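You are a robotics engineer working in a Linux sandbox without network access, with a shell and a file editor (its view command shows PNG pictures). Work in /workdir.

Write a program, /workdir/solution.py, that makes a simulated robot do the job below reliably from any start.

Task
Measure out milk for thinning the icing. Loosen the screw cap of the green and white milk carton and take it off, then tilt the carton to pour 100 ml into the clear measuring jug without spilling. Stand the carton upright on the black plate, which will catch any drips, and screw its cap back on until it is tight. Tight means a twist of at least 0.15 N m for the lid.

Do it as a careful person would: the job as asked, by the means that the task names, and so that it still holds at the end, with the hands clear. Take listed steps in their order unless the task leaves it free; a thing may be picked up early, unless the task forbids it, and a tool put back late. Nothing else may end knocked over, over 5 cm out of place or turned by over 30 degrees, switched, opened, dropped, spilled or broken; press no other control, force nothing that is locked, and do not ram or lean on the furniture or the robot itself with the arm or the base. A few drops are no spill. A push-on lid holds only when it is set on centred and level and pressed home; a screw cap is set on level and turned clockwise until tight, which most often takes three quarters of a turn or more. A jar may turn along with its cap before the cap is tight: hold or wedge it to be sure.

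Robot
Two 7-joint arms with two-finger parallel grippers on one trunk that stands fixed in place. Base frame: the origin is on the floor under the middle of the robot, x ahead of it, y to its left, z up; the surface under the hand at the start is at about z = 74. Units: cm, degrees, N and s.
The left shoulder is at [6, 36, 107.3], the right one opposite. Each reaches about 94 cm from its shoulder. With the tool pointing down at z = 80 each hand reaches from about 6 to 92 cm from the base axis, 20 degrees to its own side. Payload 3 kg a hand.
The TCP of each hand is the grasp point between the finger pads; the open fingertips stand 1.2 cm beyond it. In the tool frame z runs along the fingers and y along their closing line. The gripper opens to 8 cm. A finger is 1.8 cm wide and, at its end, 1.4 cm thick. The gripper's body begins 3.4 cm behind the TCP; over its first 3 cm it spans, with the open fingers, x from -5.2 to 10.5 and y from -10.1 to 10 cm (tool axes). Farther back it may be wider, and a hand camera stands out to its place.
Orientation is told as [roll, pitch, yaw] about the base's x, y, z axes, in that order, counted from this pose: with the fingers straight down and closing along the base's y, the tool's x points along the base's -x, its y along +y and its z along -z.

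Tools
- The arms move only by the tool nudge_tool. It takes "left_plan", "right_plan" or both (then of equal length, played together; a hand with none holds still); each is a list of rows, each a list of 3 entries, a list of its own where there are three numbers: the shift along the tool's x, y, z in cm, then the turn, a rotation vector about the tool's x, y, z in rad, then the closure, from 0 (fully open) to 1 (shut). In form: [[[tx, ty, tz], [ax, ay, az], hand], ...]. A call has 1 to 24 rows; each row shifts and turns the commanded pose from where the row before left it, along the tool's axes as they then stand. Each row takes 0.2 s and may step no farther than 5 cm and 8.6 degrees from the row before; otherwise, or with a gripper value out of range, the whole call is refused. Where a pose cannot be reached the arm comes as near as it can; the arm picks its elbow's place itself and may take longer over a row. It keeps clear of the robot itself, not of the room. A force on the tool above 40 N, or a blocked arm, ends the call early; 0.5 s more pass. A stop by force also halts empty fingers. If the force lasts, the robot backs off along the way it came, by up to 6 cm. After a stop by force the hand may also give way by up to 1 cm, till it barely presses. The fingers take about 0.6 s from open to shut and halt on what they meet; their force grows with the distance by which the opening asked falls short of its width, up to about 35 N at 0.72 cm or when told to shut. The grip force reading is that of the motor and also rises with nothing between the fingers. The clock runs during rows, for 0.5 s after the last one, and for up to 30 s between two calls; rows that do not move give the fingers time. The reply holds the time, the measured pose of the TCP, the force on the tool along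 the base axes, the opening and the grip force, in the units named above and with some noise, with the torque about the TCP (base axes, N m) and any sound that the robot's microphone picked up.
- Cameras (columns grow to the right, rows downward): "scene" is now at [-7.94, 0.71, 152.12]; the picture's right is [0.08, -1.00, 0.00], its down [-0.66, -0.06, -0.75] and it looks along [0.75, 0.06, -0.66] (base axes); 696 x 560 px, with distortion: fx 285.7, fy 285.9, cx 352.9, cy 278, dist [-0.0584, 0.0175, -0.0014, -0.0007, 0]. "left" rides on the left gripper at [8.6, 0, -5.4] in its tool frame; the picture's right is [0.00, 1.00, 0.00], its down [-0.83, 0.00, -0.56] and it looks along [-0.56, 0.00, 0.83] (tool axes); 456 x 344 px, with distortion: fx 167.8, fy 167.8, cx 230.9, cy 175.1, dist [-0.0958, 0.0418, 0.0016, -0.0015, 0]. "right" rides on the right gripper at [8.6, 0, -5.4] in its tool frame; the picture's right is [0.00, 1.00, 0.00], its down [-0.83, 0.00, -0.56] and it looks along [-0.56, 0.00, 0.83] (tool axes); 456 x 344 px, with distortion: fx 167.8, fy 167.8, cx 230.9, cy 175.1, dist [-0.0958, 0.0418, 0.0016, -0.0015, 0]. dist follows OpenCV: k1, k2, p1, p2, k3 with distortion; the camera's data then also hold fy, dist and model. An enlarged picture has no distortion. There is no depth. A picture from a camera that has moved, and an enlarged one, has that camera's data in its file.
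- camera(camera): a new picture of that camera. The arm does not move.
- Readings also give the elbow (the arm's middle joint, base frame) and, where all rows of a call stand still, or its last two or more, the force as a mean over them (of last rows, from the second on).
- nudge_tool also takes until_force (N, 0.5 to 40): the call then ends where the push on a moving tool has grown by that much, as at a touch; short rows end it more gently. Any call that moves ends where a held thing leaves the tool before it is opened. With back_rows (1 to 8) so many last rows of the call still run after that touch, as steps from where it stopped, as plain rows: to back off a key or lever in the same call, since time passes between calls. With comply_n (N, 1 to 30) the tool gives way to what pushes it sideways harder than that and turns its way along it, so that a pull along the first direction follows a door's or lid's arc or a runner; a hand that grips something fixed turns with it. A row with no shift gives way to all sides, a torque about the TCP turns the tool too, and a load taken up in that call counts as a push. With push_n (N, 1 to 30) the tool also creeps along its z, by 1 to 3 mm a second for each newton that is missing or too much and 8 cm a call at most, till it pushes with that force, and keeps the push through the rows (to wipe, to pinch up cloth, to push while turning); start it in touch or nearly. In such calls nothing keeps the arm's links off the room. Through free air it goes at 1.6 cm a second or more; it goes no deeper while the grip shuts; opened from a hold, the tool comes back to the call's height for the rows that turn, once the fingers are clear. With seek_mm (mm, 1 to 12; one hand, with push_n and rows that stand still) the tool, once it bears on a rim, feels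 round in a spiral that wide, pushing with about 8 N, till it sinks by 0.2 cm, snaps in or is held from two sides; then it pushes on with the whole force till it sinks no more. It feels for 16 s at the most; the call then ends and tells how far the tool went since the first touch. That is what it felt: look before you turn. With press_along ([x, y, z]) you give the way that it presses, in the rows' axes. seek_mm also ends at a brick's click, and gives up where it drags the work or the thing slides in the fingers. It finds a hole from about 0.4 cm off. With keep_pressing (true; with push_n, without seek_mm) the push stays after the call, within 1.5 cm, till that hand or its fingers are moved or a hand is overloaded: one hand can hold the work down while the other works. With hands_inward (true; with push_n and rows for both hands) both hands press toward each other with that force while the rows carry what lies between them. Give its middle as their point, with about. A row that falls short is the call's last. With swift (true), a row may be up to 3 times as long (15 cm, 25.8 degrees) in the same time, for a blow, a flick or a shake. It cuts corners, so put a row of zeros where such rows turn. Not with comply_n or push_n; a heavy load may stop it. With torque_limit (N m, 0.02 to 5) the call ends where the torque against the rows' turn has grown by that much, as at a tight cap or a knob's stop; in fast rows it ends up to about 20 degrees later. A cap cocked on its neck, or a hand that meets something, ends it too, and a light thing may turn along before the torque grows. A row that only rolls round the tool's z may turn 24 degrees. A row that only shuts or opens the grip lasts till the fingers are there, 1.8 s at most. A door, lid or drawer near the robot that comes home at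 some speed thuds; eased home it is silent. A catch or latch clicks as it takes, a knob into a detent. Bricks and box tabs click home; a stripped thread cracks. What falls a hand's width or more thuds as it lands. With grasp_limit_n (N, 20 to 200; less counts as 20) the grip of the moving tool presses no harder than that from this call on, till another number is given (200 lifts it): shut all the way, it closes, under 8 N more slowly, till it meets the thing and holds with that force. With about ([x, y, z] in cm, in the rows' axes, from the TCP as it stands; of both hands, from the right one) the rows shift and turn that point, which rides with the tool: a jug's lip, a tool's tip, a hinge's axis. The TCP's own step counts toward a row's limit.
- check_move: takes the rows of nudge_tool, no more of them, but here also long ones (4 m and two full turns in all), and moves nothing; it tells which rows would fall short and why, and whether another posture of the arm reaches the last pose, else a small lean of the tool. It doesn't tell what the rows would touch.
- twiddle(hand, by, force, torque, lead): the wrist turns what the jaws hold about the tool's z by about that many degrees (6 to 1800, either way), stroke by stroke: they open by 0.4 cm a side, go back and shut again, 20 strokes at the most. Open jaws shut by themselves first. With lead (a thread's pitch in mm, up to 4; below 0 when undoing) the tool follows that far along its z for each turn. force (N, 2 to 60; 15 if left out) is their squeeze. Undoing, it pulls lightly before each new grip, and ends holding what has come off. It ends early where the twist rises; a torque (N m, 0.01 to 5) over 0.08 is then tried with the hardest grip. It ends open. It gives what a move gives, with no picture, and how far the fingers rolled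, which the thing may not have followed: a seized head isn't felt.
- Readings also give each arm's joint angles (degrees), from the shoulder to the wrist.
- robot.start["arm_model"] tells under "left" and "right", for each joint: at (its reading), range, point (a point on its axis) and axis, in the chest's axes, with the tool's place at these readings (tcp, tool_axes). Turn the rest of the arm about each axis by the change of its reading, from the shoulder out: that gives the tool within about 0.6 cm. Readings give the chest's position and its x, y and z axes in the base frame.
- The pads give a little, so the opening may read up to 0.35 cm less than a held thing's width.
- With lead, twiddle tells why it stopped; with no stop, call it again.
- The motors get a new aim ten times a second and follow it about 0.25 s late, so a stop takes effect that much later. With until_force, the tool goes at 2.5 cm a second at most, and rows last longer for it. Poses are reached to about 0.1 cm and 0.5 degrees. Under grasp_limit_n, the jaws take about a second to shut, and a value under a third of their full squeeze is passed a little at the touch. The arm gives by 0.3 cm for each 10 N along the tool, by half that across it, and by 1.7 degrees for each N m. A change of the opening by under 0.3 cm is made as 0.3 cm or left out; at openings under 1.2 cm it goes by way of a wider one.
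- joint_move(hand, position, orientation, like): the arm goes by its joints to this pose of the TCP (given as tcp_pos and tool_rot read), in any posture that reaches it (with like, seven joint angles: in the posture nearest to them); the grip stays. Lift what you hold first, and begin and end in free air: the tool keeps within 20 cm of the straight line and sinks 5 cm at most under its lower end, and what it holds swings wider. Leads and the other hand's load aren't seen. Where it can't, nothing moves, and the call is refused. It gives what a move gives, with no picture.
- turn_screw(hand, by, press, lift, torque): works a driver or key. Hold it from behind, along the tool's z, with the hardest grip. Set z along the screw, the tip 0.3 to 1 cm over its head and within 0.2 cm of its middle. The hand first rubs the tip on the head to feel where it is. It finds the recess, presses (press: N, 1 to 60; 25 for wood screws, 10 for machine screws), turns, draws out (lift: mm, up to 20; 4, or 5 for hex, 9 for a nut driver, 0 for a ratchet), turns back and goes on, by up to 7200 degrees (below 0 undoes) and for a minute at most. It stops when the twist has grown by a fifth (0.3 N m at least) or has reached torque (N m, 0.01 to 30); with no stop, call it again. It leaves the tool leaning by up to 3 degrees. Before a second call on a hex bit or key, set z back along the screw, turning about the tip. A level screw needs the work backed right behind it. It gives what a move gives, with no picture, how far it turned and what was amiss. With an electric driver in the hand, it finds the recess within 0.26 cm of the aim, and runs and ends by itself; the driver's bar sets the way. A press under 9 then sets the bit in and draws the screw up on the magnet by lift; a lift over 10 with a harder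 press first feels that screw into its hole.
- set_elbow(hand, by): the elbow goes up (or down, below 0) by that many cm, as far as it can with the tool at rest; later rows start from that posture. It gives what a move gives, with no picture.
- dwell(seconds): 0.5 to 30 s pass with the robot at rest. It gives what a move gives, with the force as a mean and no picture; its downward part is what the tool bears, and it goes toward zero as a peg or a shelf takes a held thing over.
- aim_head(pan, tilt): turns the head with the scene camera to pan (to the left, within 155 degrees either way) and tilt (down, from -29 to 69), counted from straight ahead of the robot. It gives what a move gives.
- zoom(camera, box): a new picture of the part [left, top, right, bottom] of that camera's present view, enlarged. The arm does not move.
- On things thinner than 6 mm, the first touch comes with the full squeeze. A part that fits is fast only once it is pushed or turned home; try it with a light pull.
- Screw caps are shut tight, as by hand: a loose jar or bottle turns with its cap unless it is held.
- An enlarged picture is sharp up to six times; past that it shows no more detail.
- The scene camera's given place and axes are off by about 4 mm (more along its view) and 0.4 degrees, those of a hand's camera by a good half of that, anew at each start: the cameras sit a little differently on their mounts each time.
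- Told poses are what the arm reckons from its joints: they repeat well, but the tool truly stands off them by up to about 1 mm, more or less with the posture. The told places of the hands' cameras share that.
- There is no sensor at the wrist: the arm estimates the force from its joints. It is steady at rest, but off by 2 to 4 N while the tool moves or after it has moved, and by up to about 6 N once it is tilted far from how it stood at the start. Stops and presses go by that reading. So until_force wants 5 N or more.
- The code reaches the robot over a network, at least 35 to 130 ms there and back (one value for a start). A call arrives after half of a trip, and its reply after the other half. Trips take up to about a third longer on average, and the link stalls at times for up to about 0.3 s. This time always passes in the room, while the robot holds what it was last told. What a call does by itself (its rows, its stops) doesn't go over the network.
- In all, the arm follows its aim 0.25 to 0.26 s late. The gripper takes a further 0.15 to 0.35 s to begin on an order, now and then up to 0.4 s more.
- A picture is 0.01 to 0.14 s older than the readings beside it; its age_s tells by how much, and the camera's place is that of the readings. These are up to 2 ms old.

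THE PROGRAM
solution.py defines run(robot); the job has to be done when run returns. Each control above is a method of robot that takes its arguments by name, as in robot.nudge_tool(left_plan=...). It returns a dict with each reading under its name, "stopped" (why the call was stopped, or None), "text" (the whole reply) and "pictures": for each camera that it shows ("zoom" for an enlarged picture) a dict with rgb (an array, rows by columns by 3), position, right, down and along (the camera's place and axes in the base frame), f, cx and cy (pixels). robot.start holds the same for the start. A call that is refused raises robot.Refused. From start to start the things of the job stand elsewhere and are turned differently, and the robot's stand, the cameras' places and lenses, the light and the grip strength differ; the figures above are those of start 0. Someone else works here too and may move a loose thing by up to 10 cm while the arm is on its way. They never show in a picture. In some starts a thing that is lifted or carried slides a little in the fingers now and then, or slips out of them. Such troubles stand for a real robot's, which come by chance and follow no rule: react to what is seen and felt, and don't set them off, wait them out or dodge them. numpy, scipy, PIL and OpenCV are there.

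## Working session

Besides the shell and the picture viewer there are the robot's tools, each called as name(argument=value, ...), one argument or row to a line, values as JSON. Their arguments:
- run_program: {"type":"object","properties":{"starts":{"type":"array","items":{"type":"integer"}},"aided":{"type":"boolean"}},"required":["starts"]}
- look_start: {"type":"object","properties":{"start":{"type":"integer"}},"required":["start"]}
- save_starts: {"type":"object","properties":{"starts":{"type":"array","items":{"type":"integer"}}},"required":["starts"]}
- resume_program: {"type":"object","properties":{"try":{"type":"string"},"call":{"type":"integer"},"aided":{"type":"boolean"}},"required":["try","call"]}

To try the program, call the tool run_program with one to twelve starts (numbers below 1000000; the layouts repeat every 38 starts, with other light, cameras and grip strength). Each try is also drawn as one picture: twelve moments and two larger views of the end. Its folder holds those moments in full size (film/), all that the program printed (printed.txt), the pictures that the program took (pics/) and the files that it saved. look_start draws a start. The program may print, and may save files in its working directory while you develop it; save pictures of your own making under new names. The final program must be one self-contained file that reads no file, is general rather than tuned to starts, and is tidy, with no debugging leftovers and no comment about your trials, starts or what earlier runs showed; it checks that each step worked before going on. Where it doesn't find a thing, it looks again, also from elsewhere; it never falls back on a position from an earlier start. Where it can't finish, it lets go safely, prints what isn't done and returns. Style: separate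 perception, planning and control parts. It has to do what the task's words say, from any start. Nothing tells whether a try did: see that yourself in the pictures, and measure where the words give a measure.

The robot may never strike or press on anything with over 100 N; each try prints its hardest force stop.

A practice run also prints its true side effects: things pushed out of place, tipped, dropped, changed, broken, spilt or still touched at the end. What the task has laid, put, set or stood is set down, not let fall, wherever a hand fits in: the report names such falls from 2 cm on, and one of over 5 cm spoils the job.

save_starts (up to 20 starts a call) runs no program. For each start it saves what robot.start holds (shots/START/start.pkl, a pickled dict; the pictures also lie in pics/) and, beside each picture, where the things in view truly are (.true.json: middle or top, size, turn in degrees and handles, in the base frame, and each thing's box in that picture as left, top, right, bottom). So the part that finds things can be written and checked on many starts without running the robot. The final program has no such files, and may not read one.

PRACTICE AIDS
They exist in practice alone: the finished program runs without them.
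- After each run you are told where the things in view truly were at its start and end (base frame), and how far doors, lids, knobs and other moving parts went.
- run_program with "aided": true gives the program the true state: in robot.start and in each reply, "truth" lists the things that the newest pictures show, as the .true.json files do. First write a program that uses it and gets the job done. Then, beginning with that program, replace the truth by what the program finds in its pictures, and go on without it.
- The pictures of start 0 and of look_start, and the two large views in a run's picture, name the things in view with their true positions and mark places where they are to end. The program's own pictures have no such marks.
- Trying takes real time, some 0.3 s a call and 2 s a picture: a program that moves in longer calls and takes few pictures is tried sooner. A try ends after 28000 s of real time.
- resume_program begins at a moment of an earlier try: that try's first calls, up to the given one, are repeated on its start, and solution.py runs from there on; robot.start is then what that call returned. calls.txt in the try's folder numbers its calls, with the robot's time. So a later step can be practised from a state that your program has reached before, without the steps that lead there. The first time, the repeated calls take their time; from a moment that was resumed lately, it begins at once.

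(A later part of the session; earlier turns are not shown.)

```bash
cd /workdir; cat src/d_act.py; cat dev/dbg.py dev/stubs.py dev/build.sh
```

```text
# ===================================================================== CONTROL
FREE_AIR = (4.0, 7.0)       # cm and degrees for each row of 0.2 s
CAREFUL = (2.0, 4.0)
CREEP = (0.8, 2.0)
SLIDE_LIMIT = 1.3           # a carton that has slid farther in the fingers is gripped anew
CAP_TORQUE = 0.3            # N m, twice what counts as tight
THREAD_PITCH = 3.0          # mm


class Slipped(Exception):
    """The carton no longer sits in the fingers as the plan needs it."""


class Rig:
    """The robot's controls, in terms of poses in the base frame."""

    def __init__(self, robot):
        self.robot, self.state = robot, dict(robot.start)
        self.closure = {"left": 0.0, "right": 0.0}
        self.cameras = {name: View(picture) for name, picture in robot.start["pictures"].items()}
        self.mounts = {hand: np.linalg.inv(self.tool(hand)) @ pose(self.cameras[hand].eye, self.cameras[hand].axes)
                       for hand in self.closure}

    def call(self, name, **arguments):
        reply = getattr(self.robot, name)(**arguments)
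        self.state.update(reply)
        return reply

    def tool(self, hand):
        rotation = Rotation.from_euler("xyz", self.state[hand + "_tool_rot"], degrees=True).as_matrix()
        return pose(self.state[hand + "_tcp_pos"], rotation @ FINGERS_DOWN)

    def joints(self, hand):
        return np.array(self.state[hand + "_joint angles"], float)

    def opening(self, hand):
        return float(self.state[hand + "_opening"])

    def play(self, hand, poses, **options):
        """One call with a row for each pose; tells why it stopped early, if it did."""
        last, rows = self.tool(hand), []
        for goal in poses:
            step = np.linalg.inv(last) @ goal
            rows.append([place_of(step).tolist(), rotation_vector(step[:3, :3]).tolist(), self.closure[hand]])
            last = goal
        return self.call("nudge_tool", **{hand + "_plan": rows}, **options)["stopped"]

    def legs(self, hand, route, pace, rows=20):
        """The route cut into calls of evenly long rows, each eased in and out."""
        knots, marks = [self.tool(hand), *route], [0.0]
        for start, end in zip(knots, knots[1:]):
            distance, angle = separation(start, end)
            marks.append(marks[-1] + max(distance / pace[0], angle / pace[1], 1e-3))
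        bounds = np.linspace(0, marks[-1], 1 + int(np.ceil(marks[-1] / rows)))
        for begin, end in zip(bounds, bounds[1:]):
            count = int(np.ceil(end - begin))
            speeds = np.r_[0.3, 0.7, np.ones(count - 2), 0.7, 0.3] if count > 2 else np.r_[0.5, np.ones(count - 1), 0.5]
            places = np.interp(begin + (end - begin) * np.cumsum(speeds) / speeds.sum(), marks, np.arange(len(knots)))
            spans = np.minimum(places.astype(int), len(route) - 1)
            yield [blend(knots[i], knots[i + 1], place - i) for i, place in zip(spans, places)]

    def travel(self, hand, route, pace=FREE_AIR, **options):
        """Moves through the poses; tells why it stopped early, if it did."""
        for leg in self.legs(hand, route, pace):
            stop = self.play(hand, leg, **options)
            if stop:
                return stop
            distance, angle = separation(self.tool(hand), leg[-1])
            if distance > 0.8 or angle > 3:
                return f"it fell {distance:.1f} cm and {angle:.0f} degrees short"
        return None

    def move(self, hand, route, pace=FREE_AIR):
        stop = self.travel(hand, route, pace)
        if stop:
            raise Trouble(f"the {hand} arm did not get through: {stop}")

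    def grip(self, hand, closure):
        self.closure[hand] = closure
        self.call("nudge_tool", **{hand + "_plan": [[[0, 0, 0], [0, 0, 0], closure]] * 3})
        return self.opening(hand)

    def swing(self, hand, goal, posture):
        angles = Rotation.from_matrix(goal[:3, :3] @ FINGERS_DOWN).as_euler("xyz", degrees=True)
        stop = self.call("joint_move", hand=hand, position=place_of(goal).tolist(), orientation=angles.tolist(),
                         like=np.asarray(posture).tolist())["stopped"]
        if stop:
            raise Trouble(f"the {hand} arm did not get through: {stop}")

    def wait(self, seconds):
        self.call("dwell", seconds=seconds)

    def picture(self, camera, blocked=None):
        self.cameras[camera] = View(self.call("camera", camera=camera)["pictures"][camera], blocked)
        return self.cameras[camera]

    def close_up(self, camera, points, blocked=None):
        """An enlarged picture of the part of the view that holds the points."""
        view = copy.copy(self.cameras[camera])
        if camera in self.mounts:
            mount = self.tool(camera) @ self.mounts[camera]
            view.eye, view.axes = place_of(mount), mount[:3, :3]
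        pixels = np.clip(view.project(points), 0, view.size)
        half = view.size * np.clip((np.ptp(pixels, axis=0) / view.size).max(), 1 / 6, 1) / 2
        middle = np.clip((pixels.min(0) + pixels.max(0)) / 2, half, view.size - half)
        box = [int(round(edge)) for edge in (*(middle - half), *(middle + half))]
        return View(self.call("zoom", camera=camera, box=box)["pictures"]["zoom"], blocked)


def around(centre, radius, low, high):
    """Points that span an upright cylinder."""
    return np.vstack([ring(centre + height * Z, radius, np.arange(0, 360, 30)) for height in (low, high)])


class Job:
    def __init__(self, robot):
        self.rig, self.planner = Rig(robot), Planner(robot.start)
        self.carton = self.jug = self.plate = self.bare = None
        self.hold = self.watch = None       # while the right hand has the carton
        self.track, self.tilt = None, 0.0   # while it is tilted
        self.onset = GAUGE_TILT             # the greatest tilt so far
        self.cap = None                     # while the left hand has the cap
        self.gauge, self.poured = None, 0.0
        self.to_do = ["take the cap off", "pour 100 ml", "stand the carton on the plate", "screw the cap on tight"]

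    def run(self):
        self.survey()
        self.take_carton()
        for step in (self.uncap, self.pour, self.stand_on_plate, self.recap):
            self.despite_slips(step)
            self.to_do.pop(0)
        self.withdraw()
        self.inspect()

    def despite_slips(self, step):
        for _ in range(6):
            try:
                return step()
            except Slipped:
                self.bring_upright()
                self.park_left()
                self.shift_carton()
                self.take_carton()
        raise Trouble("the carton keeps slipping")

    # ---------------------------------------------------------------- looking
    def right_balls(self):
        return self.planner.right.shape(self.rig.joints("right"), self.hold)

    def obstacles(self, camera):
        """Balls for all that may stand between a camera and the table."""
        balls = [self.planner.left.shape(self.rig.joints("left"))] if camera != "left" else []
        balls += [self.right_balls()] if camera != "right" else []
        if camera != "scene":
            side = self.rig.opening(camera) / 2 + 0.7
            fingers = np.array([(0, y, z) for y in (-side, side) for z in (0.4, -1.2, -2.8)] + [(0, 0, 0.6)])
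            fingers = fingers if self.rig.closure[camera] else fingers[:-1]
            balls.append(np.c_[carry(self.rig.tool(camera), fingers), np.full(len(fingers), 1.7)])
        return np.vstack(balls)

    def close_up(self, camera, points):
        return self.rig.close_up(camera, points, self.obstacles(camera))

    def survey(self):
        """Finds the carton, the jug and the plate, looking from other places if need be."""
        (x0, x1), (y0, y1) = WORK_AREA
        area = np.array(list(itertools.product((x0, x1), (y0, y1), (TABLE, TABLE + CAP_TOP))))
        self.rig.call("aim_head", pan=-8.0, tilt=45.0)
        for shift in ((0, 0, 0), (9, 5, 4), (-4, -8, 6)):
            for hand, goal in SURVEY_POSES.items():
                start = self.rig.tool(hand)
                self.rig.move(hand, [raised_to(start, max(start[2, 3], READY_Z)), shifted(goal, shift)])
            self.rig.picture("scene")
            views = [self.close_up("scene", area)]
            views += [self.rig.picture(hand, self.obstacles(hand)) for hand in SURVEY_POSES]
            carton = find_carton(views)
            if carton is None:
                continue
            for view in views:
                view.blocked = np.vstack([view.blocked, carton.balls()])
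            plate, jug = find_plate(views), find_jug(views)
            if plate is None or jug is None:
                continue
            details = [self.close_up(camera, around(jug.foot, HANDLE_REACH + 2, 0, JUG_HEIGHT))
                       for camera in ("scene", "left", "right")]
            for view in details:
                view.blocked = np.vstack([view.blocked, carton.balls()])
            jug = fit_jug(details, jug)
            if jug is not None:
                self.carton, self.jug, self.plate, self.bare = carton, jug, plate, bare_table(views, carton)
                return
        raise Trouble("the carton, the jug and the plate were not all found")

    def look_again(self, thing, radius, height, find, fit):
        """Where the jug or the plate stands now, as the left camera sees it from above."""
        outline = around(thing.foot, radius, 0, height)
        for route in self.planner.lookouts(self.rig.joints("left"), outline, self.right_balls())[:3]:
            self.rig.move("left", route)
            wide = self.close_up("left", around(thing.foot, radius + 12, 0, height))
            found = find([wide], thing.foot)
            if found is not None:
                found = fit([self.close_up("left", around(found.foot, radius + 2, 0, height))], found)
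            if found is not None:
                return found
        raise Trouble(f"the {type(thing).__name__.lower()} was not found again")

    def look_at_jug(self):
        self.jug = self.look_again(self.jug, HANDLE_REACH, JUG_HEIGHT, find_jug, fit_jug)

    def look_at_plate(self):
        self.plate = self.look_again(self.plate, PLATE_RADIUS, PLATE_RIM, find_plate, fit_plate)

    def park_left(self):
        start = self.rig.tool("left")
        self.rig.move("left", [raised_to(start, max(start[2, 3], READY_Z))])
        self.spin_left(-20.0)
        self.rig.move("left", [LEFT_PARK])

    def spin_left(self, wrist):
        """Turns the left hand about its fingers till its last joint reads wrist."""
        start, by = self.rig.tool("left"), wrist - self.rig.joints("left")[6]
        if abs(by) > 45:
            self.rig.move("left", [start @ pose(np.zeros(3), turn(Z, -by * part)) for part in (0.5, 1)])

    # ------------------------------------------------------------- the carton
    def take_carton(self):
        """Ends with a low grasp of the standing carton from which the rest of the job can be done."""
        self.park_left()
        for _ in range(8):
            grasp, final = self.planner.choose_grasp(self.carton, self.jug, self.plate)
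            if grasp is None:
                raise Trouble("no grasp of the carton is in reach")
            if not self.grasp_carton(grasp):
                continue
            if final:
                return
            self.shift_carton()
        raise Trouble("the carton could not be gripped")

    def grasp_carton(self, grasp):
        """False, with the hand up and clear, if the carton wasn't where the plan had it."""
        rig, planned = self.rig, self.carton
        ready = raised_to(grasp_pose(planned.foot, grasp.heading, grasp.height, STAND_OFF), READY_Z)
        if np.abs(rig.joints("right") - grasp.ready).max() < 12:
            rig.move("right", [ready])
        else:
            clear = self.planner.swing_gap(rig.joints("right"), grasp.ready, [planned, self.jug]) > 4
            if not clear:
                rig.move("right", [shifted(rig.tool("right"), 8 * Z)])
            rig.swing("right", ready if clear else shifted(ready, 10 * Z), grasp.ready)
            rig.move("right", [ready])
        self.look_at_carton()
        turned = wrap(self.carton.yaw - grasp.heading, 90)
        if np.linalg.norm(self.carton.foot - planned.foot) > 1.2 or abs(turned) > 6:
            return False
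        heading, foot = grasp.heading + turned, self.carton.foot
        rig.move("right", [raised_to(grasp_pose(foot, heading, grasp.height, STAND_OFF), READY_Z)])
        for back in (STAND_OFF, 5.5):
            stop = rig.travel("right", [grasp_pose(foot, heading, grasp.height, back)], CAREFUL)
            face = rig.picture("right")
            foot = None if stop else fit_face(face, foot, heading)
            if foot is None:
                return self.back_off()
        stop = rig.travel("right", [grasp_pose(foot, heading, grasp.height)], CREEP, until_force=8.0)
        if stop or abs(rig.grip("right", 1.0) - 2 * CARTON_HALF) > 0.35:
            return self.back_off()
        self.carton = Carton(foot, heading)
        self.hold = np.linalg.inv(rig.tool("right")) @ pose(foot, turn(Z, heading))
        self.hold[1, 3] = 0.0
        self.watch = SlideWatch(face, rig.picture("right"), rig.tool("right"), self.hold)
        return True

    def look_at_carton(self):
        """From above, with the right camera; by a new survey if it isn't in view there."""
        found = find_carton([self.rig.picture("right", self.obstacles("right"))], self.carton.foot)
        if found is not None:
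            found = fit_carton([self.close_up("right", around(found.foot, 6.5, CARTON_TOP, CAP_TOP))], found)
        if found is None:
            self.rig.swing("right", SURVEY_POSES["right"], (0, -20, 0, 125, 0, 80, 0))
            self.survey()
            self.park_left()
        else:
            self.carton = found

    def back_off(self):
        """Opens the right hand and takes it back and up, away from the standing carton."""
        rig = self.rig
        rig.grip("right", 0.0)
        self.hold = self.watch = None
        tool = rig.tool("right")
        ahead = towards(heading_of(tool[:3, 2]))
        back = np.clip(STAND_OFF + GRIP_SHORT - (self.carton.foot - place_of(tool)) @ ahead, 0, STAND_OFF)
        clear = shifted(tool, -back * ahead)
        rig.move("right", [clear], CAREFUL)
        rig.move("right", [pose(at_height(place_of(clear), READY_Z), level_hand(heading_of(ahead)))])
        return False

    def check_hold(self, limit=SLIDE_LIMIT):
        """Measures how the carton sits in the fingers now."""
        if abs(self.rig.opening("right") - 2 * CARTON_HALF) > 0.6:
            self.hold = self.watch = None
            raise Slipped
        hold = self.watch.measure(self.rig.picture("right"), self.rig.tool("right"))
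        if hold is not None:
            self.hold = hold
        if limit is not None and (hold is None or self.watch.slide(hold) > limit):
            raise Slipped

    def carry_along(self, route, limit=SLIDE_LIMIT):
< truncated lines 310-336 >
...joints("right"), self.hold, self.jug, self.plate, self.bare)
                if way is None:
                    raise Trouble("there is no free spot for the carton")
                foot = place_of(way.route[-1] @ self.hold)
                self.carry_along(way.route[:-1], None)
                self.set_down(foot, way.heading)
        except Slipped:
            pass
        if self.hold is None:
            self.carton = Carton(at_height(place_of(self.rig.tool("right")), TABLE), self.carton.yaw)
        self.back_off()

    # ---------------------------------------------------------------- the cap
    def find_neck(self, measure, height, wrists):
        """The middle of the cap or the bare neck. It is seen from above with the hand turned
        two ways, which takes out the error in the camera's mount."""
        rig, foot = self.rig, self.carton.foot
        bearing = self.planner.left_bearing(foot)
        for _ in range(3):
            equations, readings = [], []
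            for wrist in wrists:
                goal = pose(foot + (CAP_TOP + LOOK_GAP) * Z, down_hand(bearing + wrist))
                start = rig.tool("left")
                if np.linalg.norm((place_of(start) - foot)[:2]) > 3:
                    rig.move("left", [raised_to(start, max(start[2, 3], READY_Z)), raised_to(goal, READY_Z)])
                rig.move("left", [goal])
                seen = measure(rig.close_up("left", around(foot, 5.5, CARTON_TOP, CAP_TOP)), self.carton)
                if seen is None:
                    raise Trouble("the carton's neck was not seen")
                equations.append(np.c_[np.eye(2), rig.tool("left")[:2, :2]])
                readings.append(seen[:2])
            middle = np.linalg.lstsq(np.vstack(equations), np.concatenate(readings), rcond=None)[0][:2]
            moved, foot = np.linalg.norm(middle - foot[:2]), at_height(middle, foot[2])
            self.carton = Carton(foot, self.carton.yaw)
            if moved < 1.0:
                return foot + height * Z
        raise Trouble("the carton's neck was not found")

    def uncap(self):
        rig = self.rig
        for _ in range(3):
            top = self.find_neck(cap_middle, CAP_TOP, (10, -90))
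            rig.move("left", [pose(top + 0.1 * Z, rig.tool("left")[:3, :3])], CREEP)
            if abs(rig.grip("left", 1.0) - 2 * CAP_RADIUS) < 0.35:
                for _ in range(3):
                    if rig.call("twiddle", hand="left", by=-720.0, force=35.0, lead=-THREAD_PITCH)["stopped"]:
                        break
                held = abs(rig.opening("left") - 2 * CAP_RADIUS) < 0.3
                off_at = rig.tool("left")[2, 3] - self.carton.foot[2]
                if held and not rig.travel("left", [shifted(rig.tool("left"), LOOK_GAP * Z)], CREEP, until_force=8.0):
                    self.cap = CapInHand(self.cap_view(), rig.tool("left"), off_at)
                    if self.cap.seen:
                        self.spin_left(-20.0)
                        return
            rig.grip("left", 0.0)
            rig.move("left", [shifted(rig.tool("left"), LOOK_GAP * Z)], CREEP)
            self.spin_left(-20.0)
        raise Trouble("the cap did not come off")

    def cap_view(self):
        return self.rig.close_up("left", carry(self.rig.tool("left"), around(np.zeros(3), 2.3, -0.8, 2.0)))

    def recap(self):
        rig = self.rig
        for _ in range(4):
            self.find_neck(neck_middle, LIP_HEIGHT, (-80, 20))
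            offset = self.cap.offset(self.cap_view(), rig.tool("left"))
            rotation = rig.tool("left")[:3, :3]
            seat = pose(self.carton.foot + self.cap.off_at * Z - rotation @ offset, rotation)
            rig.move("left", [shifted(seat, 1.0 * Z)], CREEP)
            rig.move("left", [shifted(seat, 0.4 * Z)], CREEP)
            rig.play("left", [rig.tool("left")] * 12, push_n=6.0)
            for _ in range(3):
                if rig.call("twiddle", hand="left", by=540.0, force=15.0, lead=THREAD_PITCH, torque=CAP_TORQUE)["stopped"]:
                    break
            rig.closure["left"] = 0.0
            rig.grip("left", 0.0)
            rig.move("left", [shifted(rig.tool("left"), LOOK_GAP * Z)], CREEP)
            self.cap = None
            return

    # --------------------------------------------------------------- the pour
    def pour(self):
        rig = self.rig
        self.look_at_jug()
        for _ in range(4):
            pour, gauge_route = self.planner.pour_with_gauge(rig.joints("right"), self.hold, self.jug, self.plate)
            if pour is None:
                raise Trouble("no way to pour is in reach")
            planned = self.jug
            self.park_left()
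            self.carry_along(pour.route)
            self.look_at_jug()
            if np.linalg.norm(self.jug.foot - planned.foot) > 1.5 or abs(wrap(self.jug.handle - planned.handle)) > 15:
                continue
            self.park_left()
            rig.move("left", gauge_route)
            self.track = pour.track
            self.carry_along([self.track.pose_at(self.jug, self.hold, 0.0)])
            self.tilt_to(GAUGE_TILT, CAREFUL)
            self.gauge = LevelGauge(self.level_view(), self.jug)
            self.meter_out()
            self.bring_upright()
            return
        raise Trouble("the jug keeps being moved")

    def level_view(self):
        return self.rig.close_up("left", around(self.jug.foot, JUG_FOOT_RADIUS + 2.0, -0.5, 4.0))

    def tilt_to(self, tilt, pace, watched=True):
        """Follows the pouring track; on the way up, in stages with a look at the carton after each."""
        while abs(tilt - self.tilt) > 1e-3:
            stage = self.tilt + np.clip(tilt - self.tilt, -60, 15)
            tilts = np.linspace(self.tilt, stage, 2 + int(abs(stage - self.tilt) / 3))[1:]
            self.rig.move("right", [self.track.pose_at(self.jug, self.hold, t) for t in tilts], pace)
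            self.tilt = stage
            if watched:
                self.check_hold()

    def bring_upright(self):
        if self.track is not None and self.hold is not None:
            self.tilt_to(0.0, CAREFUL, watched=False)
            self.rig.move("right", [shifted(self.rig.tool("right"),
                                            WAIT_GAP * towards(self.track.heading + 90 * self.track.side))], CAREFUL)
        self.track, self.tilt = None, 0.0

    def meter_out(self):
        """Tilts in steps that each let out a known amount, and reads the level as it flows."""
        for _ in range(60):
            missing = TARGET_ML - self.poured
            if missing < 4:
                self.tilt_to(self.onset - 8, CAREFUL, watched=False)
                self.rig.wait(3.0)
                self.poured = self.gauge.read(self.level_view())
                if TARGET_ML - self.poured < 5:
                    return
                continue
            if self.onset >= MAX_TILT:
                raise Trouble(f"the carton ran dry at {self.poured:.0f} ml")
            if self.tilt < self.onset:
                self.tilt_to(self.onset - 2, (1.0, 1.5), watched=False)
            self.onset = tilt_to_pour(self.onset, np.clip(0.6 * missing, 7, 33))
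            self.tilt_to(self.onset, (0.6, np.interp(self.onset, (55, 72), (1.5, 0.4))))
            self.watch_level()
        raise Trouble(f"the pour ended at {self.poured:.0f} ml")

    def watch_level(self):
        """Reads the level until it has stopped rising or is nearly there."""
        readings = [self.poured]
        for _ in range(8):
            self.rig.wait(1.0)
            self.poured = self.gauge.read(self.level_view())
            readings.append(self.poured)
            if self.poured > TARGET_ML - 4 or (len(readings) > 2 and readings[-1] - readings[-3] < 3):
                return

    # ---------------------------------------------------------------- the end
    def stand_on_plate(self):
        rig = self.rig
        self.look_at_plate()
        for _ in range(4):
            way = self.planner.onto_plate(rig.joints("right"), self.hold, self.plate, self.jug)
            if way is None:
                raise Trouble("the plate is out of reach")
            planned, foot = self.plate, place_of(way.route[-1] @ self.hold)
            self.park_left()
            self.carry_along(way.route[:-1])
            self.look_at_plate()
            if np.linalg.norm(self.plate.foot - planned.foot) < 1.0:
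                self.set_down(foot, way.heading)
                if abs(rig.grip("right", 1.0) - 2 * CARTON_HALF) > 0.35:
                    raise Trouble("the carton does not stand between the fingers")
                return
        raise Trouble("the plate keeps being moved")

    def withdraw(self):
        self.park_left()
        self.back_off()

    def inspect(self):
        self.look_at_carton()

    def give_up(self):
        pass


def run(robot):
    job = Job(robot)
    try:
        job.run()
    except (Trouble, robot.Refused) as trouble:
        print(f"Not done: {', '.join(job.to_do)} ({trouble})")
        job.give_up()


# ===== development layer =====
import pickle, time as _time, traceback
np.set_printoptions(precision=2, suppress=True, linewidth=220)
LOG=[]; JOB=[None]
def _T():
    T={}
    for t in JOB[0].rig.state.get('truth',[]):
        if t['name']=='side plate' and t['size'][0]<19.5 or t['name']=='side plate' and t['centre'][1]>36: continue
        if t['name']=='lid' and t['size'][0]>4: continue
        T[t['name']]=t
    return T
LAST={}
def T(name):
    LAST.update(_T()); return LAST[name]
def true_carton():
    c=T('milk carton'); return Carton(at_height(c['centre'],c['foot_top_z'][0]),c['yaw'])
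def true_jug():
    j=T('measuring jug'); return Jug(at_height(j['centre'],74)-1.75*towards(j['yaw']),j['yaw'])
def true_plate(): return Plate(at_height(T('side plate')['centre'],74))
_call=Rig.call
def call(self,name,**kw):
    r=_call(self,name,**kw)
    if 'truth' in r: LAST.update(_T())
    if r.get('pictures'):
        fr=[f.name for f in traceback.extract_stack()]; fr=fr[fr.index('run')+1:] if 'run' in fr else fr
        j=JOB[0]
        LOG.append(dict(stack=fr,camera=kw.get('camera'),kind=name,truth=copy.deepcopy(LAST),t=self.state['time_s'],tools={h:self.tool(h) for h in self.closure},
            joints={h:self.joints(h) for h in self.closure},opening={h:self.opening(h) for h in self.closure},blocked=j.obstacles(kw.get('camera')),hold=j.hold,tilt=j.tilt,
            jug=j.jug and (j.jug.foot,j.jug.handle),carton=j.carton and (j.carton.foot,j.carton.yaw),plate=j.plate and j.plate.foot))
    elif name!='dwell':
        h=kw.get('hand') or ('left' if 'left_plan' in kw else 'right')
        if name!='aim_head' and (VERBOSE or r['stopped'] or name!='nudge_tool'):
            ex=[l for l in r['text'].split('\n') if not l.startswith(('left_','right_','chest','head','time_s','left joints','right joints'))]
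            print('   ',name,r['time_s'],h,r[h+'_tcp_pos'],'q',np.round(r[h+'_joint angles']).astype(int),'F',r.get(h+'_mean force',r[h+'_ft_force']),'M',r[h+'_moment'],'o',r[h+'_opening'],ex or '')
    return r
Rig.call=call
def _trace(cls,name,show=None):
    f=getattr(cls,name)
    def g(self,*a,**k):
        try: r=f(self,*a,**k)
        except Exception as e:
            if not getattr(e,'seen',0): print('!!',name,repr(e))
            e.seen=1; raise
        print('%6.1f'%JOB[0].rig.state['time_s'],name,show(self,a,r) if show else ''); return r
    setattr(cls,name,g)
def _tr(*names):
    o=[]
    for n in names:
        if n in LAST: t=LAST[n]; o.append('%s %s y%d t%d z%s'%(n[:4],t['centre'][:2],t['yaw'],t['tilt'],t['foot_top_z']))
    return ' TRUE '+'; '.join(o) if o else ''
_trace(Job,'survey',lambda s,a,r:'%s %s %s'%(s.carton,s.jug,s.plate)+_tr('milk carton','measuring jug','side plate'))
_trace(Job,'grasp_carton',lambda s,a,r:'%s h%d %.1f -> %s %s'%(s.carton,a[0].heading,a[0].height,r,s.rig.opening('right'))+_tr('milk carton'))
_trace(Job,'look_at_carton',lambda s,a,r:'%s'%s.carton+_tr('milk carton'))
_trace(Job,'look_at_jug',lambda s,a,r:'%s'%s.jug+_tr('measuring jug'))
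_trace(Job,'look_at_plate',lambda s,a,r:'%s'%s.plate+_tr('side plate'))
_trace(Job,'find_neck',lambda s,a,r:'%s'%r+_tr('milk carton','lid'))
_trace(Job,'uncap',lambda s,a,r:'off_at %.2f'%s.cap.off_at+_tr('milk carton','lid'))
_trace(Job,'set_down',lambda s,a,r:'%s'%s.carton+_tr('milk carton'))
_trace(Job,'shift_carton'); _trace(Job,'recap',lambda s,a,r:_tr('milk carton','lid'))
_trace(Job,'meter_out',lambda s,a,r:'%.1f ml at %.1f'%(s.poured,s.onset))
_trace(Job,'check_hold',lambda s,a,r:'foot %s pivot %.1f tilt %.1f F %s M %s'%(place_of(s.hold),np.degrees(np.arcsin(s.hold[2,2])),s.tilt,s.rig.state['right_ft_force'],s.rig.state['right_moment'])+_tr('milk carton'))
_trace(LevelGauge,'read',lambda s,a,r:'%.1f ml tilt %.2f Fz %s'%(r,JOB[0].tilt,JOB[0].rig.state['right_mean force'][2]))
_trace(Planner,'pour_with_gauge',lambda s,a,r:r[0] and 'side %d heading %d detour %.1f'%(r[0].track.side,r[0].track.heading,r[0].track.detour))
def run(robot):
    job=Job(robot); JOB[0]=job
    try: job.run(); print('DONE')
    except (Trouble, robot.Refused) as trouble:
        print(f"Not done: {', '.join(job.to_do)} ({trouble})")
        try: job.give_up()
        except Exception: traceback.print_exc()
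    except Exception: print(traceback.format_exc()[-900:])
    pickle.dump(dict(log=LOG,arm_model=robot.start['arm_model'],chest=robot.start['chest position']),open('log.pkl','wb'))
    print('.'*2100); print('END',job.to_do,'%.0f ml at %.1f'%(job.poured,job.onset),job.rig.state['time_s'])
VERBOSE=True
def find_carton(views,near=None): return true_carton()
def fit_carton(views,guess): return true_carton()
def find_jug(views,near=None): return true_jug()
def fit_jug(views,guess): return true_jug()
def find_plate(views,near=None): return true_plate()
def fit_plate(views,guess): return true_plate()
def bare_table(views,carton): return lambda p:(p[:,0]>52)&(p[:,0]<70)
def fit_face(view,foot,heading):
    c=true_carton(); return c.foot if np.linalg.norm(c.foot-foot)<1 else None
def cap_middle(view,carton): return np.array(T('lid')['centre'])
def neck_middle(view,carton): return true_carton().foot
class SlideWatch:
    def __init__(s,face,view,tool,hold): s.first=hold.copy()
    def measure(s,view,tool):
        h=s.first.copy(); c=carry(np.linalg.inv(tool),T('milk carton')['centre']); h[0,3]=c[0]-11.65; return h
    def slide(s,hold): return abs(hold[0,3]-s.first[0,3])
class CapInHand:
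    seen=True
    def __init__(s,view,tool,off_at): s.off_at=off_at
    def offset(s,view,tool):
        print('  cap in hand',carry(np.linalg.inv(tool),T('lid')['centre'])); return np.zeros(3)
#!/bin/bash
# build.sh [extra dev files...]; with no argument the clean program
cd /workdir; cat src/a_head.py src/b_see.py src/c_plan.py src/d_act.py > solution.py
for f in "$@"; do cat dev/$f.py >> solution.py; done
python3 -m py_compile solution.py && wc -l solution.py
```

```bash
cd /workdir; sed -n 305,342p src/d_act.py; dev/build.sh dbg stubs
```

```text
            self.hold = hold
        if limit is not None and (hold is None or self.watch.slide(hold) > limit):
            raise Slipped

    def carry_along(self, route, limit=SLIDE_LIMIT):
        """Carries the carton in short legs and looks after each how it sits."""
        for leg in self.rig.legs("right", route, CAREFUL, rows=7):
            stop = self.rig.play("right", leg)
            self.check_hold(limit)
            if stop or separation(self.rig.tool("right"), leg[-1])[0] > 1.5:
                raise Trouble(f"the carton did not get through: {stop or 'out of reach'}")

    def set_down(self, foot, heading):
        """Lowers the carton till it bears, and lets it settle between the opened fingers."""
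        rig = self.rig
        goal = standing_pose(foot, heading, self.hold)
        rig.move("right", [raised_to(goal, max(rig.tool("right")[2, 3], goal[2, 3]))], CREEP)
        for depth in (1.0, 3.0):
            if rig.travel("right", [shifted(goal, -depth * Z)], CREEP, until_force=7.0):
                break
        else:
            raise Trouble("the carton met nothing to stand on")
        self.check_hold(None)
        stands = place_of(rig.tool("right") @ self.hold)
        rig.grip("right", 0.0)
        self.carton = Carton(at_height(stands, foot[2]), heading)

    def shift_carton(self):
        """Stands the carton on a free spot and lets go of it."""
        try:
            if self.hold is not None:
                way = self.planner.onto_free_spot(self.rig.joints("right"), self.hold, self.jug, self.plate, self.bare)
                if way is None:
                    raise Trouble("there is no free spot for the carton")
                foot = place_of(way.route[-1] @ self.hold)
                self.carry_along(way.route[:-1], None)
                self.set_down(foot, way.heading)
        except Slipped:
1357 solution.py
```

run_program(
  starts=[5],
  aided=true,
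)

```text
start 5: the program ran to its end; ended at 343 s after 234 calls; force stops 0; side effects: none; picture: runs/012_start5/film.png
truly, at the start (base frame, cm): milk carton middle [57.2, -7.0, 85.6], turned -156.0 degrees; measuring jug middle [53.8, -32.0, 81.2], turned 167.0 degrees; side plate middle [64.0, 19.0, 75.0], turned 90.0 degrees; lid middle [57.2, -7.0, 97.1], turned -156.0 degrees; teaspoon middle [58.0, 33.5, 74.7], turned -180.0 degrees
truly, at the end (base frame, cm): milk carton middle [64.0, 19.0, 86.3], turned -91.0 degrees; measuring jug middle [53.8, -32.0, 81.2], turned 167.0 degrees; side plate middle [64.0, 19.0, 75.0], turned 90.0 degrees; lid middle [64.0, 19.0, 97.7], turned -111.0 degrees; teaspoon middle [58.0, 33.5, 74.7], turned -180.0 degrees; teaspoon middle [56.2, 37.1, 74.7], turned 178.0 degrees
ight [54.55, 19.11, 83.16] q [  75   56  -16   92 -105   67  -26] F [4.3, -4.0, 0.2] M [0.07, -0.04, 0.22] o 7.96 
    nudge_tool 342.3 right [54.68, 19.03, 114.0] q [  76   22  -18  102 -103   61  -51] F [2.3, -2.0, 0.9] M [-0.1, 0.2, 0.01] o 7.96 
 342.3 look_at_carton Carton(foot=array([64. , 19. , 74.6]), yaw=-91.0) TRUE milk [64.0, 19.0] y-91 t0 z[74.6, 97.9]
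DONE
....................................................................................................................................................................................................................................................................................................................................................................................................................................................................................................................................................................................................................................................................................................................................................................................................................................................................................................................................................................................................................................................................................................................................................................................................................................................................................................................................................................................................................................................................................................................................................................................................................................................................................................................................................................................................................................................................................................................................................................................................................................................................................................................................................................................
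END [] 97 ml at 85.9 342.3
```

View /workdir/runs/012_start5/film.png

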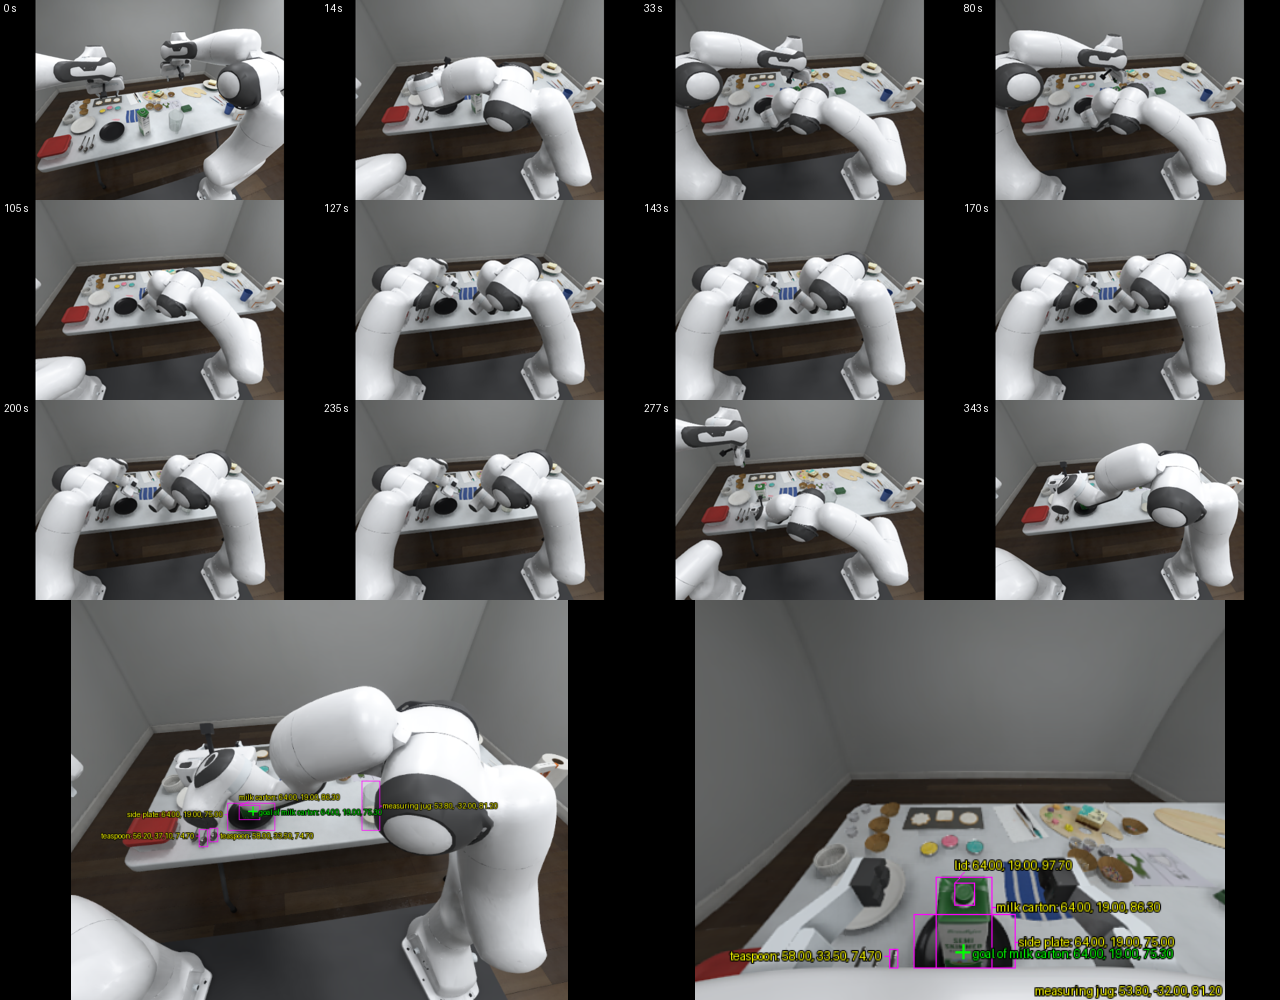

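```bash
cd /workdir; grep -v '^    nudge_tool' runs/012_start5/printed.txt | cut -c1-330 | head -150
```

```text
   6.0 survey Carton(foot=array([57.2, -7. , 74. ]), yaw=-156.0) Jug(foot=array([ 55.51, -32.39,  74.  ]), handle=167.0) Plate(foot=array([64., 19., 74.])) TRUE milk [57.2, -7.0] y-156 t0 z[74.0, 97.3]; meas [53.8, -32.0] y167 t0 z[74.0, 88.5]; side [64.0, 19.0] y90 t0 z[74.0, 76.0]
  10.4 pour_with_gauge side 1 heading -41 detour 0.0
solution.py:1302: UserWarning: Gimbal lock detected. Setting third angle to zero since it is not possible to uniquely determine all angles.
  try: r=f(self,*a,**k)
    joint_move 14.4 right [53.36, 1.64, 114.01] q [ 73  35 -19  84 -65 114 -60] F [2.6, -2.6, 0.8] M [-0.23, -0.09, -0.22] o 8.0 
  15.4 look_at_carton Carton(foot=array([57.2, -7. , 74. ]), yaw=-156.0) TRUE milk [57.2, -7.0] y-156 t0 z[74.0, 97.3]
  26.9 grasp_carton Carton(foot=array([57.2, -7. , 74. ]), yaw=np.float64(-66.0)) h-66 8.5 -> True 6.85 TRUE milk [57.2, -7.0] y-156 t0 z[74.0, 97.3]
  36.9 find_neck [57.2 -7.  97.6] TRUE milk [57.2, -7.0] y-156 t0 z[74.0, 97.3]; lid [57.2, -7.0] y-156 t0 z[96.5, 97.7]
    twiddle 72.1 left [57.24, -6.9, 98.51] q [ 37  26   3  96  -2  58 101] F [0.3, -0.7, -2.7] M [0.17, -0.04, 0.11] o 2.62 ['fingers rolled: -371.0', 'strokes: 4', 'stopped: it has come off its thread and is still held']
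  80.0 uncap off_at 24.51 TRUE milk [57.2, -7.0] y-156 t0 z[74.0, 97.3]; lid [57.2, -6.9] y94 t0 z[103.3, 104.5]
  82.3 look_at_jug Jug(foot=array([ 55.51, -32.39,  74.  ]), handle=167.0) TRUE meas [53.8, -32.0] y167 t0 z[74.0, 88.5]
  82.3 pour_with_gauge side 1 heading -41 detour 0.0
  90.9 check_hold foot [-8.54  0.    0.41] pivot 0.2 tilt 0.0 F [1.9, -0.9, -6.7] M [0.06, 0.13, -0.14] TRUE milk [62.0, -9.5] y-147 t0 z[78.5, 101.8]
  93.0 check_hold foot [-8.47  0.    0.41] pivot 0.2 tilt 0.0 F [2.2, -2.3, -8.9] M [0.0, 0.09, -0.34] TRUE milk [70.8, -13.9] y-132 t0 z[78.5, 101.8]
  97.5 look_at_jug Jug(foot=array([ 55.51, -32.39,  74.  ]), handle=167.0) TRUE meas [53.8, -32.0] y167 t0 z[74.0, 88.5]
 114.9 check_hold foot [-8.51  0.    0.41] pivot 0.2 tilt 0.0 F [5.4, 0.0, -5.8] M [0.1, 0.21, -0.54] TRUE milk [68.9, -16.2] y-132 t0 z[78.4, 101.7]
 116.8 check_hold foot [-8.49  0.    0.41] pivot 0.2 tilt 15.0 F [5.3, -1.6, -7.7] M [0.02, 0.26, -0.39] TRUE milk [67.7, -17.6] y-132 t14 z[78.0, 102.3]
 118.7 check_hold foot [-8.52  0.    0.41] pivot 0.2 tilt 30.0 F [3.7, -1.4, -7.3] M [0.18, 0.22, -0.25] TRUE milk [66.0, -19.4] y-132 t30 z[78.6, 102.2]
 120.6 check_hold foot [-8.53  0.    0.41] pivot 0.2 tilt 45.0 F [3.8, -2.3, -8.1] M [-0.05, 0.07, -0.32] TRUE milk [63.7, -22.0] y-132 t45 z[80.0, 101.4]
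 123.6 check_hold foot [-8.56  0.    0.41] pivot 0.2 tilt 56.4 F [3.4, -3.4, -8.0] M [0.09, -0.01, -0.01] TRUE milk [62.4, -23.6] y-132 t56 z[82.2, 100.9]
 125.3 read 0.0 ml tilt 56.37 Fz -8.01
 126.9 read 0.0 ml tilt 56.37 Fz -8.02
 129.6 check_hold foot [-8.51  0.    0.41] pivot 0.2 tilt 63.4 F [4.3, -1.7, -9.3] M [-0.23, 0.02, -0.41] TRUE milk [61.6, -24.4] y-131 t63 z[84.1, 100.8]
 131.3 read 0.0 ml tilt 63.38 Fz -9.1
 132.9 read 0.0 ml tilt 63.38 Fz -9.07
 135.4 check_hold foot [-8.52  0.    0.41] pivot 0.2 tilt 68.1 F [3.9, -1.2, -7.2] M [-0.03, 0.15, -0.39] TRUE milk [61.4, -24.5] y-132 t68 z[85.1, 100.3]
 137.1 read 0.0 ml tilt 68.07 Fz -7.22
 138.8 read 0.0 ml tilt 68.07 Fz -7.25
 141.5 check_hold foot [-8.54  0.    0.41] pivot 0.2 tilt 71.4 F [4.2, -0.8, -8.5] M [0.03, -0.03, -0.36] TRUE milk [61.5, -24.4] y-130 t71 z[85.7, 99.7]
 143.1 read 0.0 ml tilt 71.38 Fz -8.33
 144.8 read 0.0 ml tilt 71.38 Fz -8.35
 147.1 check_hold foot [-8.55  0.    0.41] pivot 0.2 tilt 73.8 F [4.5, -1.3, -7.9] M [-0.04, -0.08, -0.24] TRUE milk [61.5, -24.4] y-131 t74 z[86.2, 99.4]
 148.8 read 0.0 ml tilt 73.85 Fz -7.85
 150.4 read 0.0 ml tilt 73.85 Fz -7.86
 152.7 check_hold foot [-8.58  0.    0.41] pivot 0.2 tilt 75.7 F [3.5, -1.7, -7.9] M [0.05, -0.09, -0.32] TRUE milk [61.6, -24.3] y-131 t76 z[86.7, 99.3]
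 154.3 read 0.0 ml tilt 75.74 Fz -8.09
 156.0 read 0.0 ml tilt 75.74 Fz -8.08
 157.9 check_hold foot [-8.51  0.    0.41] pivot 0.2 tilt 77.2 F [3.7, -2.3, -8.7] M [0.07, -0.17, -0.3] TRUE milk [61.6, -24.4] y-132 t77 z[86.9, 99.0]
 159.6 read 0.0 ml tilt 77.24 Fz -9.31
 161.2 read 0.0 ml tilt 77.24 Fz -9.34
 163.1 check_hold foot [-8.52  0.    0.41] pivot 0.2 tilt 78.5 F [2.6, -2.6, -7.7] M [0.14, -0.09, -0.27] TRUE milk [61.6, -24.2] y-131 t78 z[87.2, 98.7]
 164.8 read 0.0 ml tilt 78.47 Fz -7.57
 166.4 read 0.0 ml tilt 78.47 Fz -7.59
 168.1 check_hold foot [-8.59  0.    0.41] pivot 0.2 tilt 79.5 F [2.8, -2.5, -9.7] M [0.02, -0.25, -0.23] TRUE milk [61.7, -24.2] y-132 t80 z[87.5, 98.5]
 169.8 read 0.0 ml tilt 79.49 Fz -9.66
 171.5 read 0.0 ml tilt 79.49 Fz -9.67
 172.8 check_hold foot [-8.6   0.    0.41] pivot 0.2 tilt 80.5 F [3.4, -1.8, -10.4] M [-0.05, -0.35, -0.35] TRUE milk [61.7, -24.3] y-130 t80 z[87.6, 98.4]
 174.4 read 0.0 ml tilt 80.49 Fz -10.3
 176.1 read 0.0 ml tilt 80.49 Fz -10.3
 178.0 check_hold foot [-8.54  0.    0.41] pivot 0.2 tilt 81.5 F [3.6, -2.0, -9.1] M [0.06, -0.35, -0.33] TRUE milk [61.7, -24.3] y-130 t81 z[87.9, 98.3]
 179.6 read 0.0 ml tilt 81.49 Fz -9.25
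 181.3 read 0.0 ml tilt 81.49 Fz -9.22
 183.0 check_hold foot [-8.57  0.    0.41] pivot 0.2 tilt 82.5 F [4.0, -2.4, -8.0] M [0.07, -0.1, -0.24] TRUE milk [61.7, -24.3] y-132 t82 z[88.1, 98.1]
 184.6 read 0.0 ml tilt 82.50 Fz -7.8
 186.3 read 0.0 ml tilt 82.50 Fz -7.79
 188.0 check_hold foot [-8.54  0.    0.41] pivot 0.2 tilt 83.5 F [5.0, -1.7, -7.3] M [0.01, -0.05, -0.33] TRUE milk [61.7, -24.2] y-130 t83 z[88.4, 98.0]
 189.7 read 19.4 ml tilt 83.51 Fz -7.11
 191.3 read 19.4 ml tilt 83.51 Fz -7.08
 193.0 read 19.4 ml tilt 83.51 Fz -7.07
 194.7 check_hold foot [-8.53  0.    0.41] pivot 0.2 tilt 84.5 F [5.2, -2.4, -6.9] M [0.19, 0.0, -0.28] TRUE milk [61.7, -24.3] y-129 t85 z[88.7, 97.9]
 196.3 read 33.0 ml tilt 84.52 Fz -6.85
 198.0 read 45.0 ml tilt 84.52 Fz -6.76
 199.7 read 46.5 ml tilt 84.52 Fz -6.68
 201.3 read 49.6 ml tilt 84.52 Fz -6.64
 203.0 read 57.2 ml tilt 84.52 Fz -6.6
 204.7 read 60.2 ml tilt 84.52 Fz -6.56
 206.3 read 63.2 ml tilt 84.52 Fz -6.53
 208.0 read 67.8 ml tilt 84.52 Fz -6.49
 209.3 check_hold foot [-8.51  0.    0.41] pivot 0.2 tilt 85.1 F [5.2, -2.5, -7.6] M [0.09, -0.06, -0.28] TRUE milk [61.6, -24.2] y-130 t85 z[88.8, 97.8]
 210.9 read 72.4 ml tilt 85.12 Fz -7.67
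 212.6 read 69.3 ml tilt 85.12 Fz -7.65
 213.9 check_hold foot [-8.6   0.    0.41] pivot 0.2 tilt 85.7 F [4.3, -2.3, -8.2] M [-0.02, -0.08, -0.16] TRUE milk [61.8, -24.2] y-131 t85 z[89.0, 97.7]
 215.6 read 81.5 ml tilt 85.69 Fz -8.38
 217.2 read 81.5 ml tilt 85.69 Fz -8.38
 218.9 read 86.1 ml tilt 85.69 Fz -8.33
 220.5 read 92.3 ml tilt 85.69 Fz -8.28
 222.2 read 92.3 ml tilt 85.69 Fz -8.26
 223.9 read 95.3 ml tilt 85.69 Fz -8.25
 225.6 read 96.9 ml tilt 85.69 Fz -8.27
 230.4 read 93.8 ml tilt 77.69 Fz -6.19
 234.7 check_hold foot [-8.56  0.    0.41] pivot 0.2 tilt 85.9 F [5.3, -2.2, -6.0] M [0.03, 0.06, -0.3] TRUE milk [61.7, -24.3] y-134 t86 z[89.1, 97.7]
 236.4 read 104.6 ml tilt 85.91 Fz -5.96
 241.2 read 96.9 ml tilt 77.91 Fz -5.69
 241.2 meter_out 96.9 ml at 85.9
 253.2 look_at_plate Plate(foot=array([64., 19., 74.])) TRUE side [64.0, 19.0] y90 t0 z[74.0, 76.0]
 262.5 check_hold foot [-8.48  0.    0.41] pivot 0.2 tilt 0.0 F [4.3, -3.7, -7.3] M [-0.02, -0.03, -0.13] TRUE milk [68.6, -3.1] y-118 t0 z[78.6, 101.9]
 264.8 check_hold foot [-8.54  0.    0.41] pivot 0.2 tilt 0.0 F [4.5, -3.5, -7.3] M [0.03, 0.05, 0.21] TRUE milk [66.3, 7.9] y-104 t0 z[78.5, 101.8]
 267.1 check_hold foot [-8.6   0.    0.41] pivot 0.2 tilt 0.0 F [4.2, -2.8, -5.0] M [0.07, 0.12, 0.32] TRUE milk [64.0, 19.0] y-90 t0 z[78.5, 101.8]
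 270.9 look_at_plate Plate(foot=array([64., 19., 74.])) TRUE side [64.0, 19.0] y90 t0 z[74.0, 76.0]
 274.8 check_hold foot [-8.48  0.    0.41] pivot 0.2 tilt 0.0 F [1.9, -3.8, -2.4] M [-0.12, 0.21, 0.35] TRUE milk [64.0, 19.0] y-90 t0 z[74.6, 98.0]
 276.6 set_down Carton(foot=array([64.01, 19.07, 74.85]), yaw=np.float64(-0.5207696611437669)) TRUE milk [64.0, 19.0] y-90 t0 z[74.6, 97.9]
 285.4 find_neck [64.   19.   98.15] TRUE milk [64.0, 19.0] y-90 t0 z[74.6, 97.9]; lid [64.0, 19.0] y158 t0 z[103.4, 104.5]
  cap in hand [ 0.03 -0.01  0.48]
    twiddle 326.2 left [64.01, 19.03, 98.26] q [ 132  -42 -104  109  -46   66  -51] F [-0.29, -1.48, -1.09] M [0.22, 0.02, 0.03] o 4.14 ['fingers rolled: 254.0', 'strokes: 5', 'stopped: the twist at the wrist rose to the torque asked for']
 330.5 recap  TRUE milk [64.0, 19.0] y-91 t0 z[74.6, 97.9]; lid [64.0, 19.0] y-111 t0 z[97.2, 98.3]
 342.3 look_at_carton Carton(foot=array([64. , 19. , 74.6]), yaw=-91.0) TRUE milk [64.0, 19.0] y-91 t0 z[74.6, 97.9]
DONE
..........................................................................................................................................................................................................................................................................................................................................
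END [] 97 ml at 85.9 342.3
```

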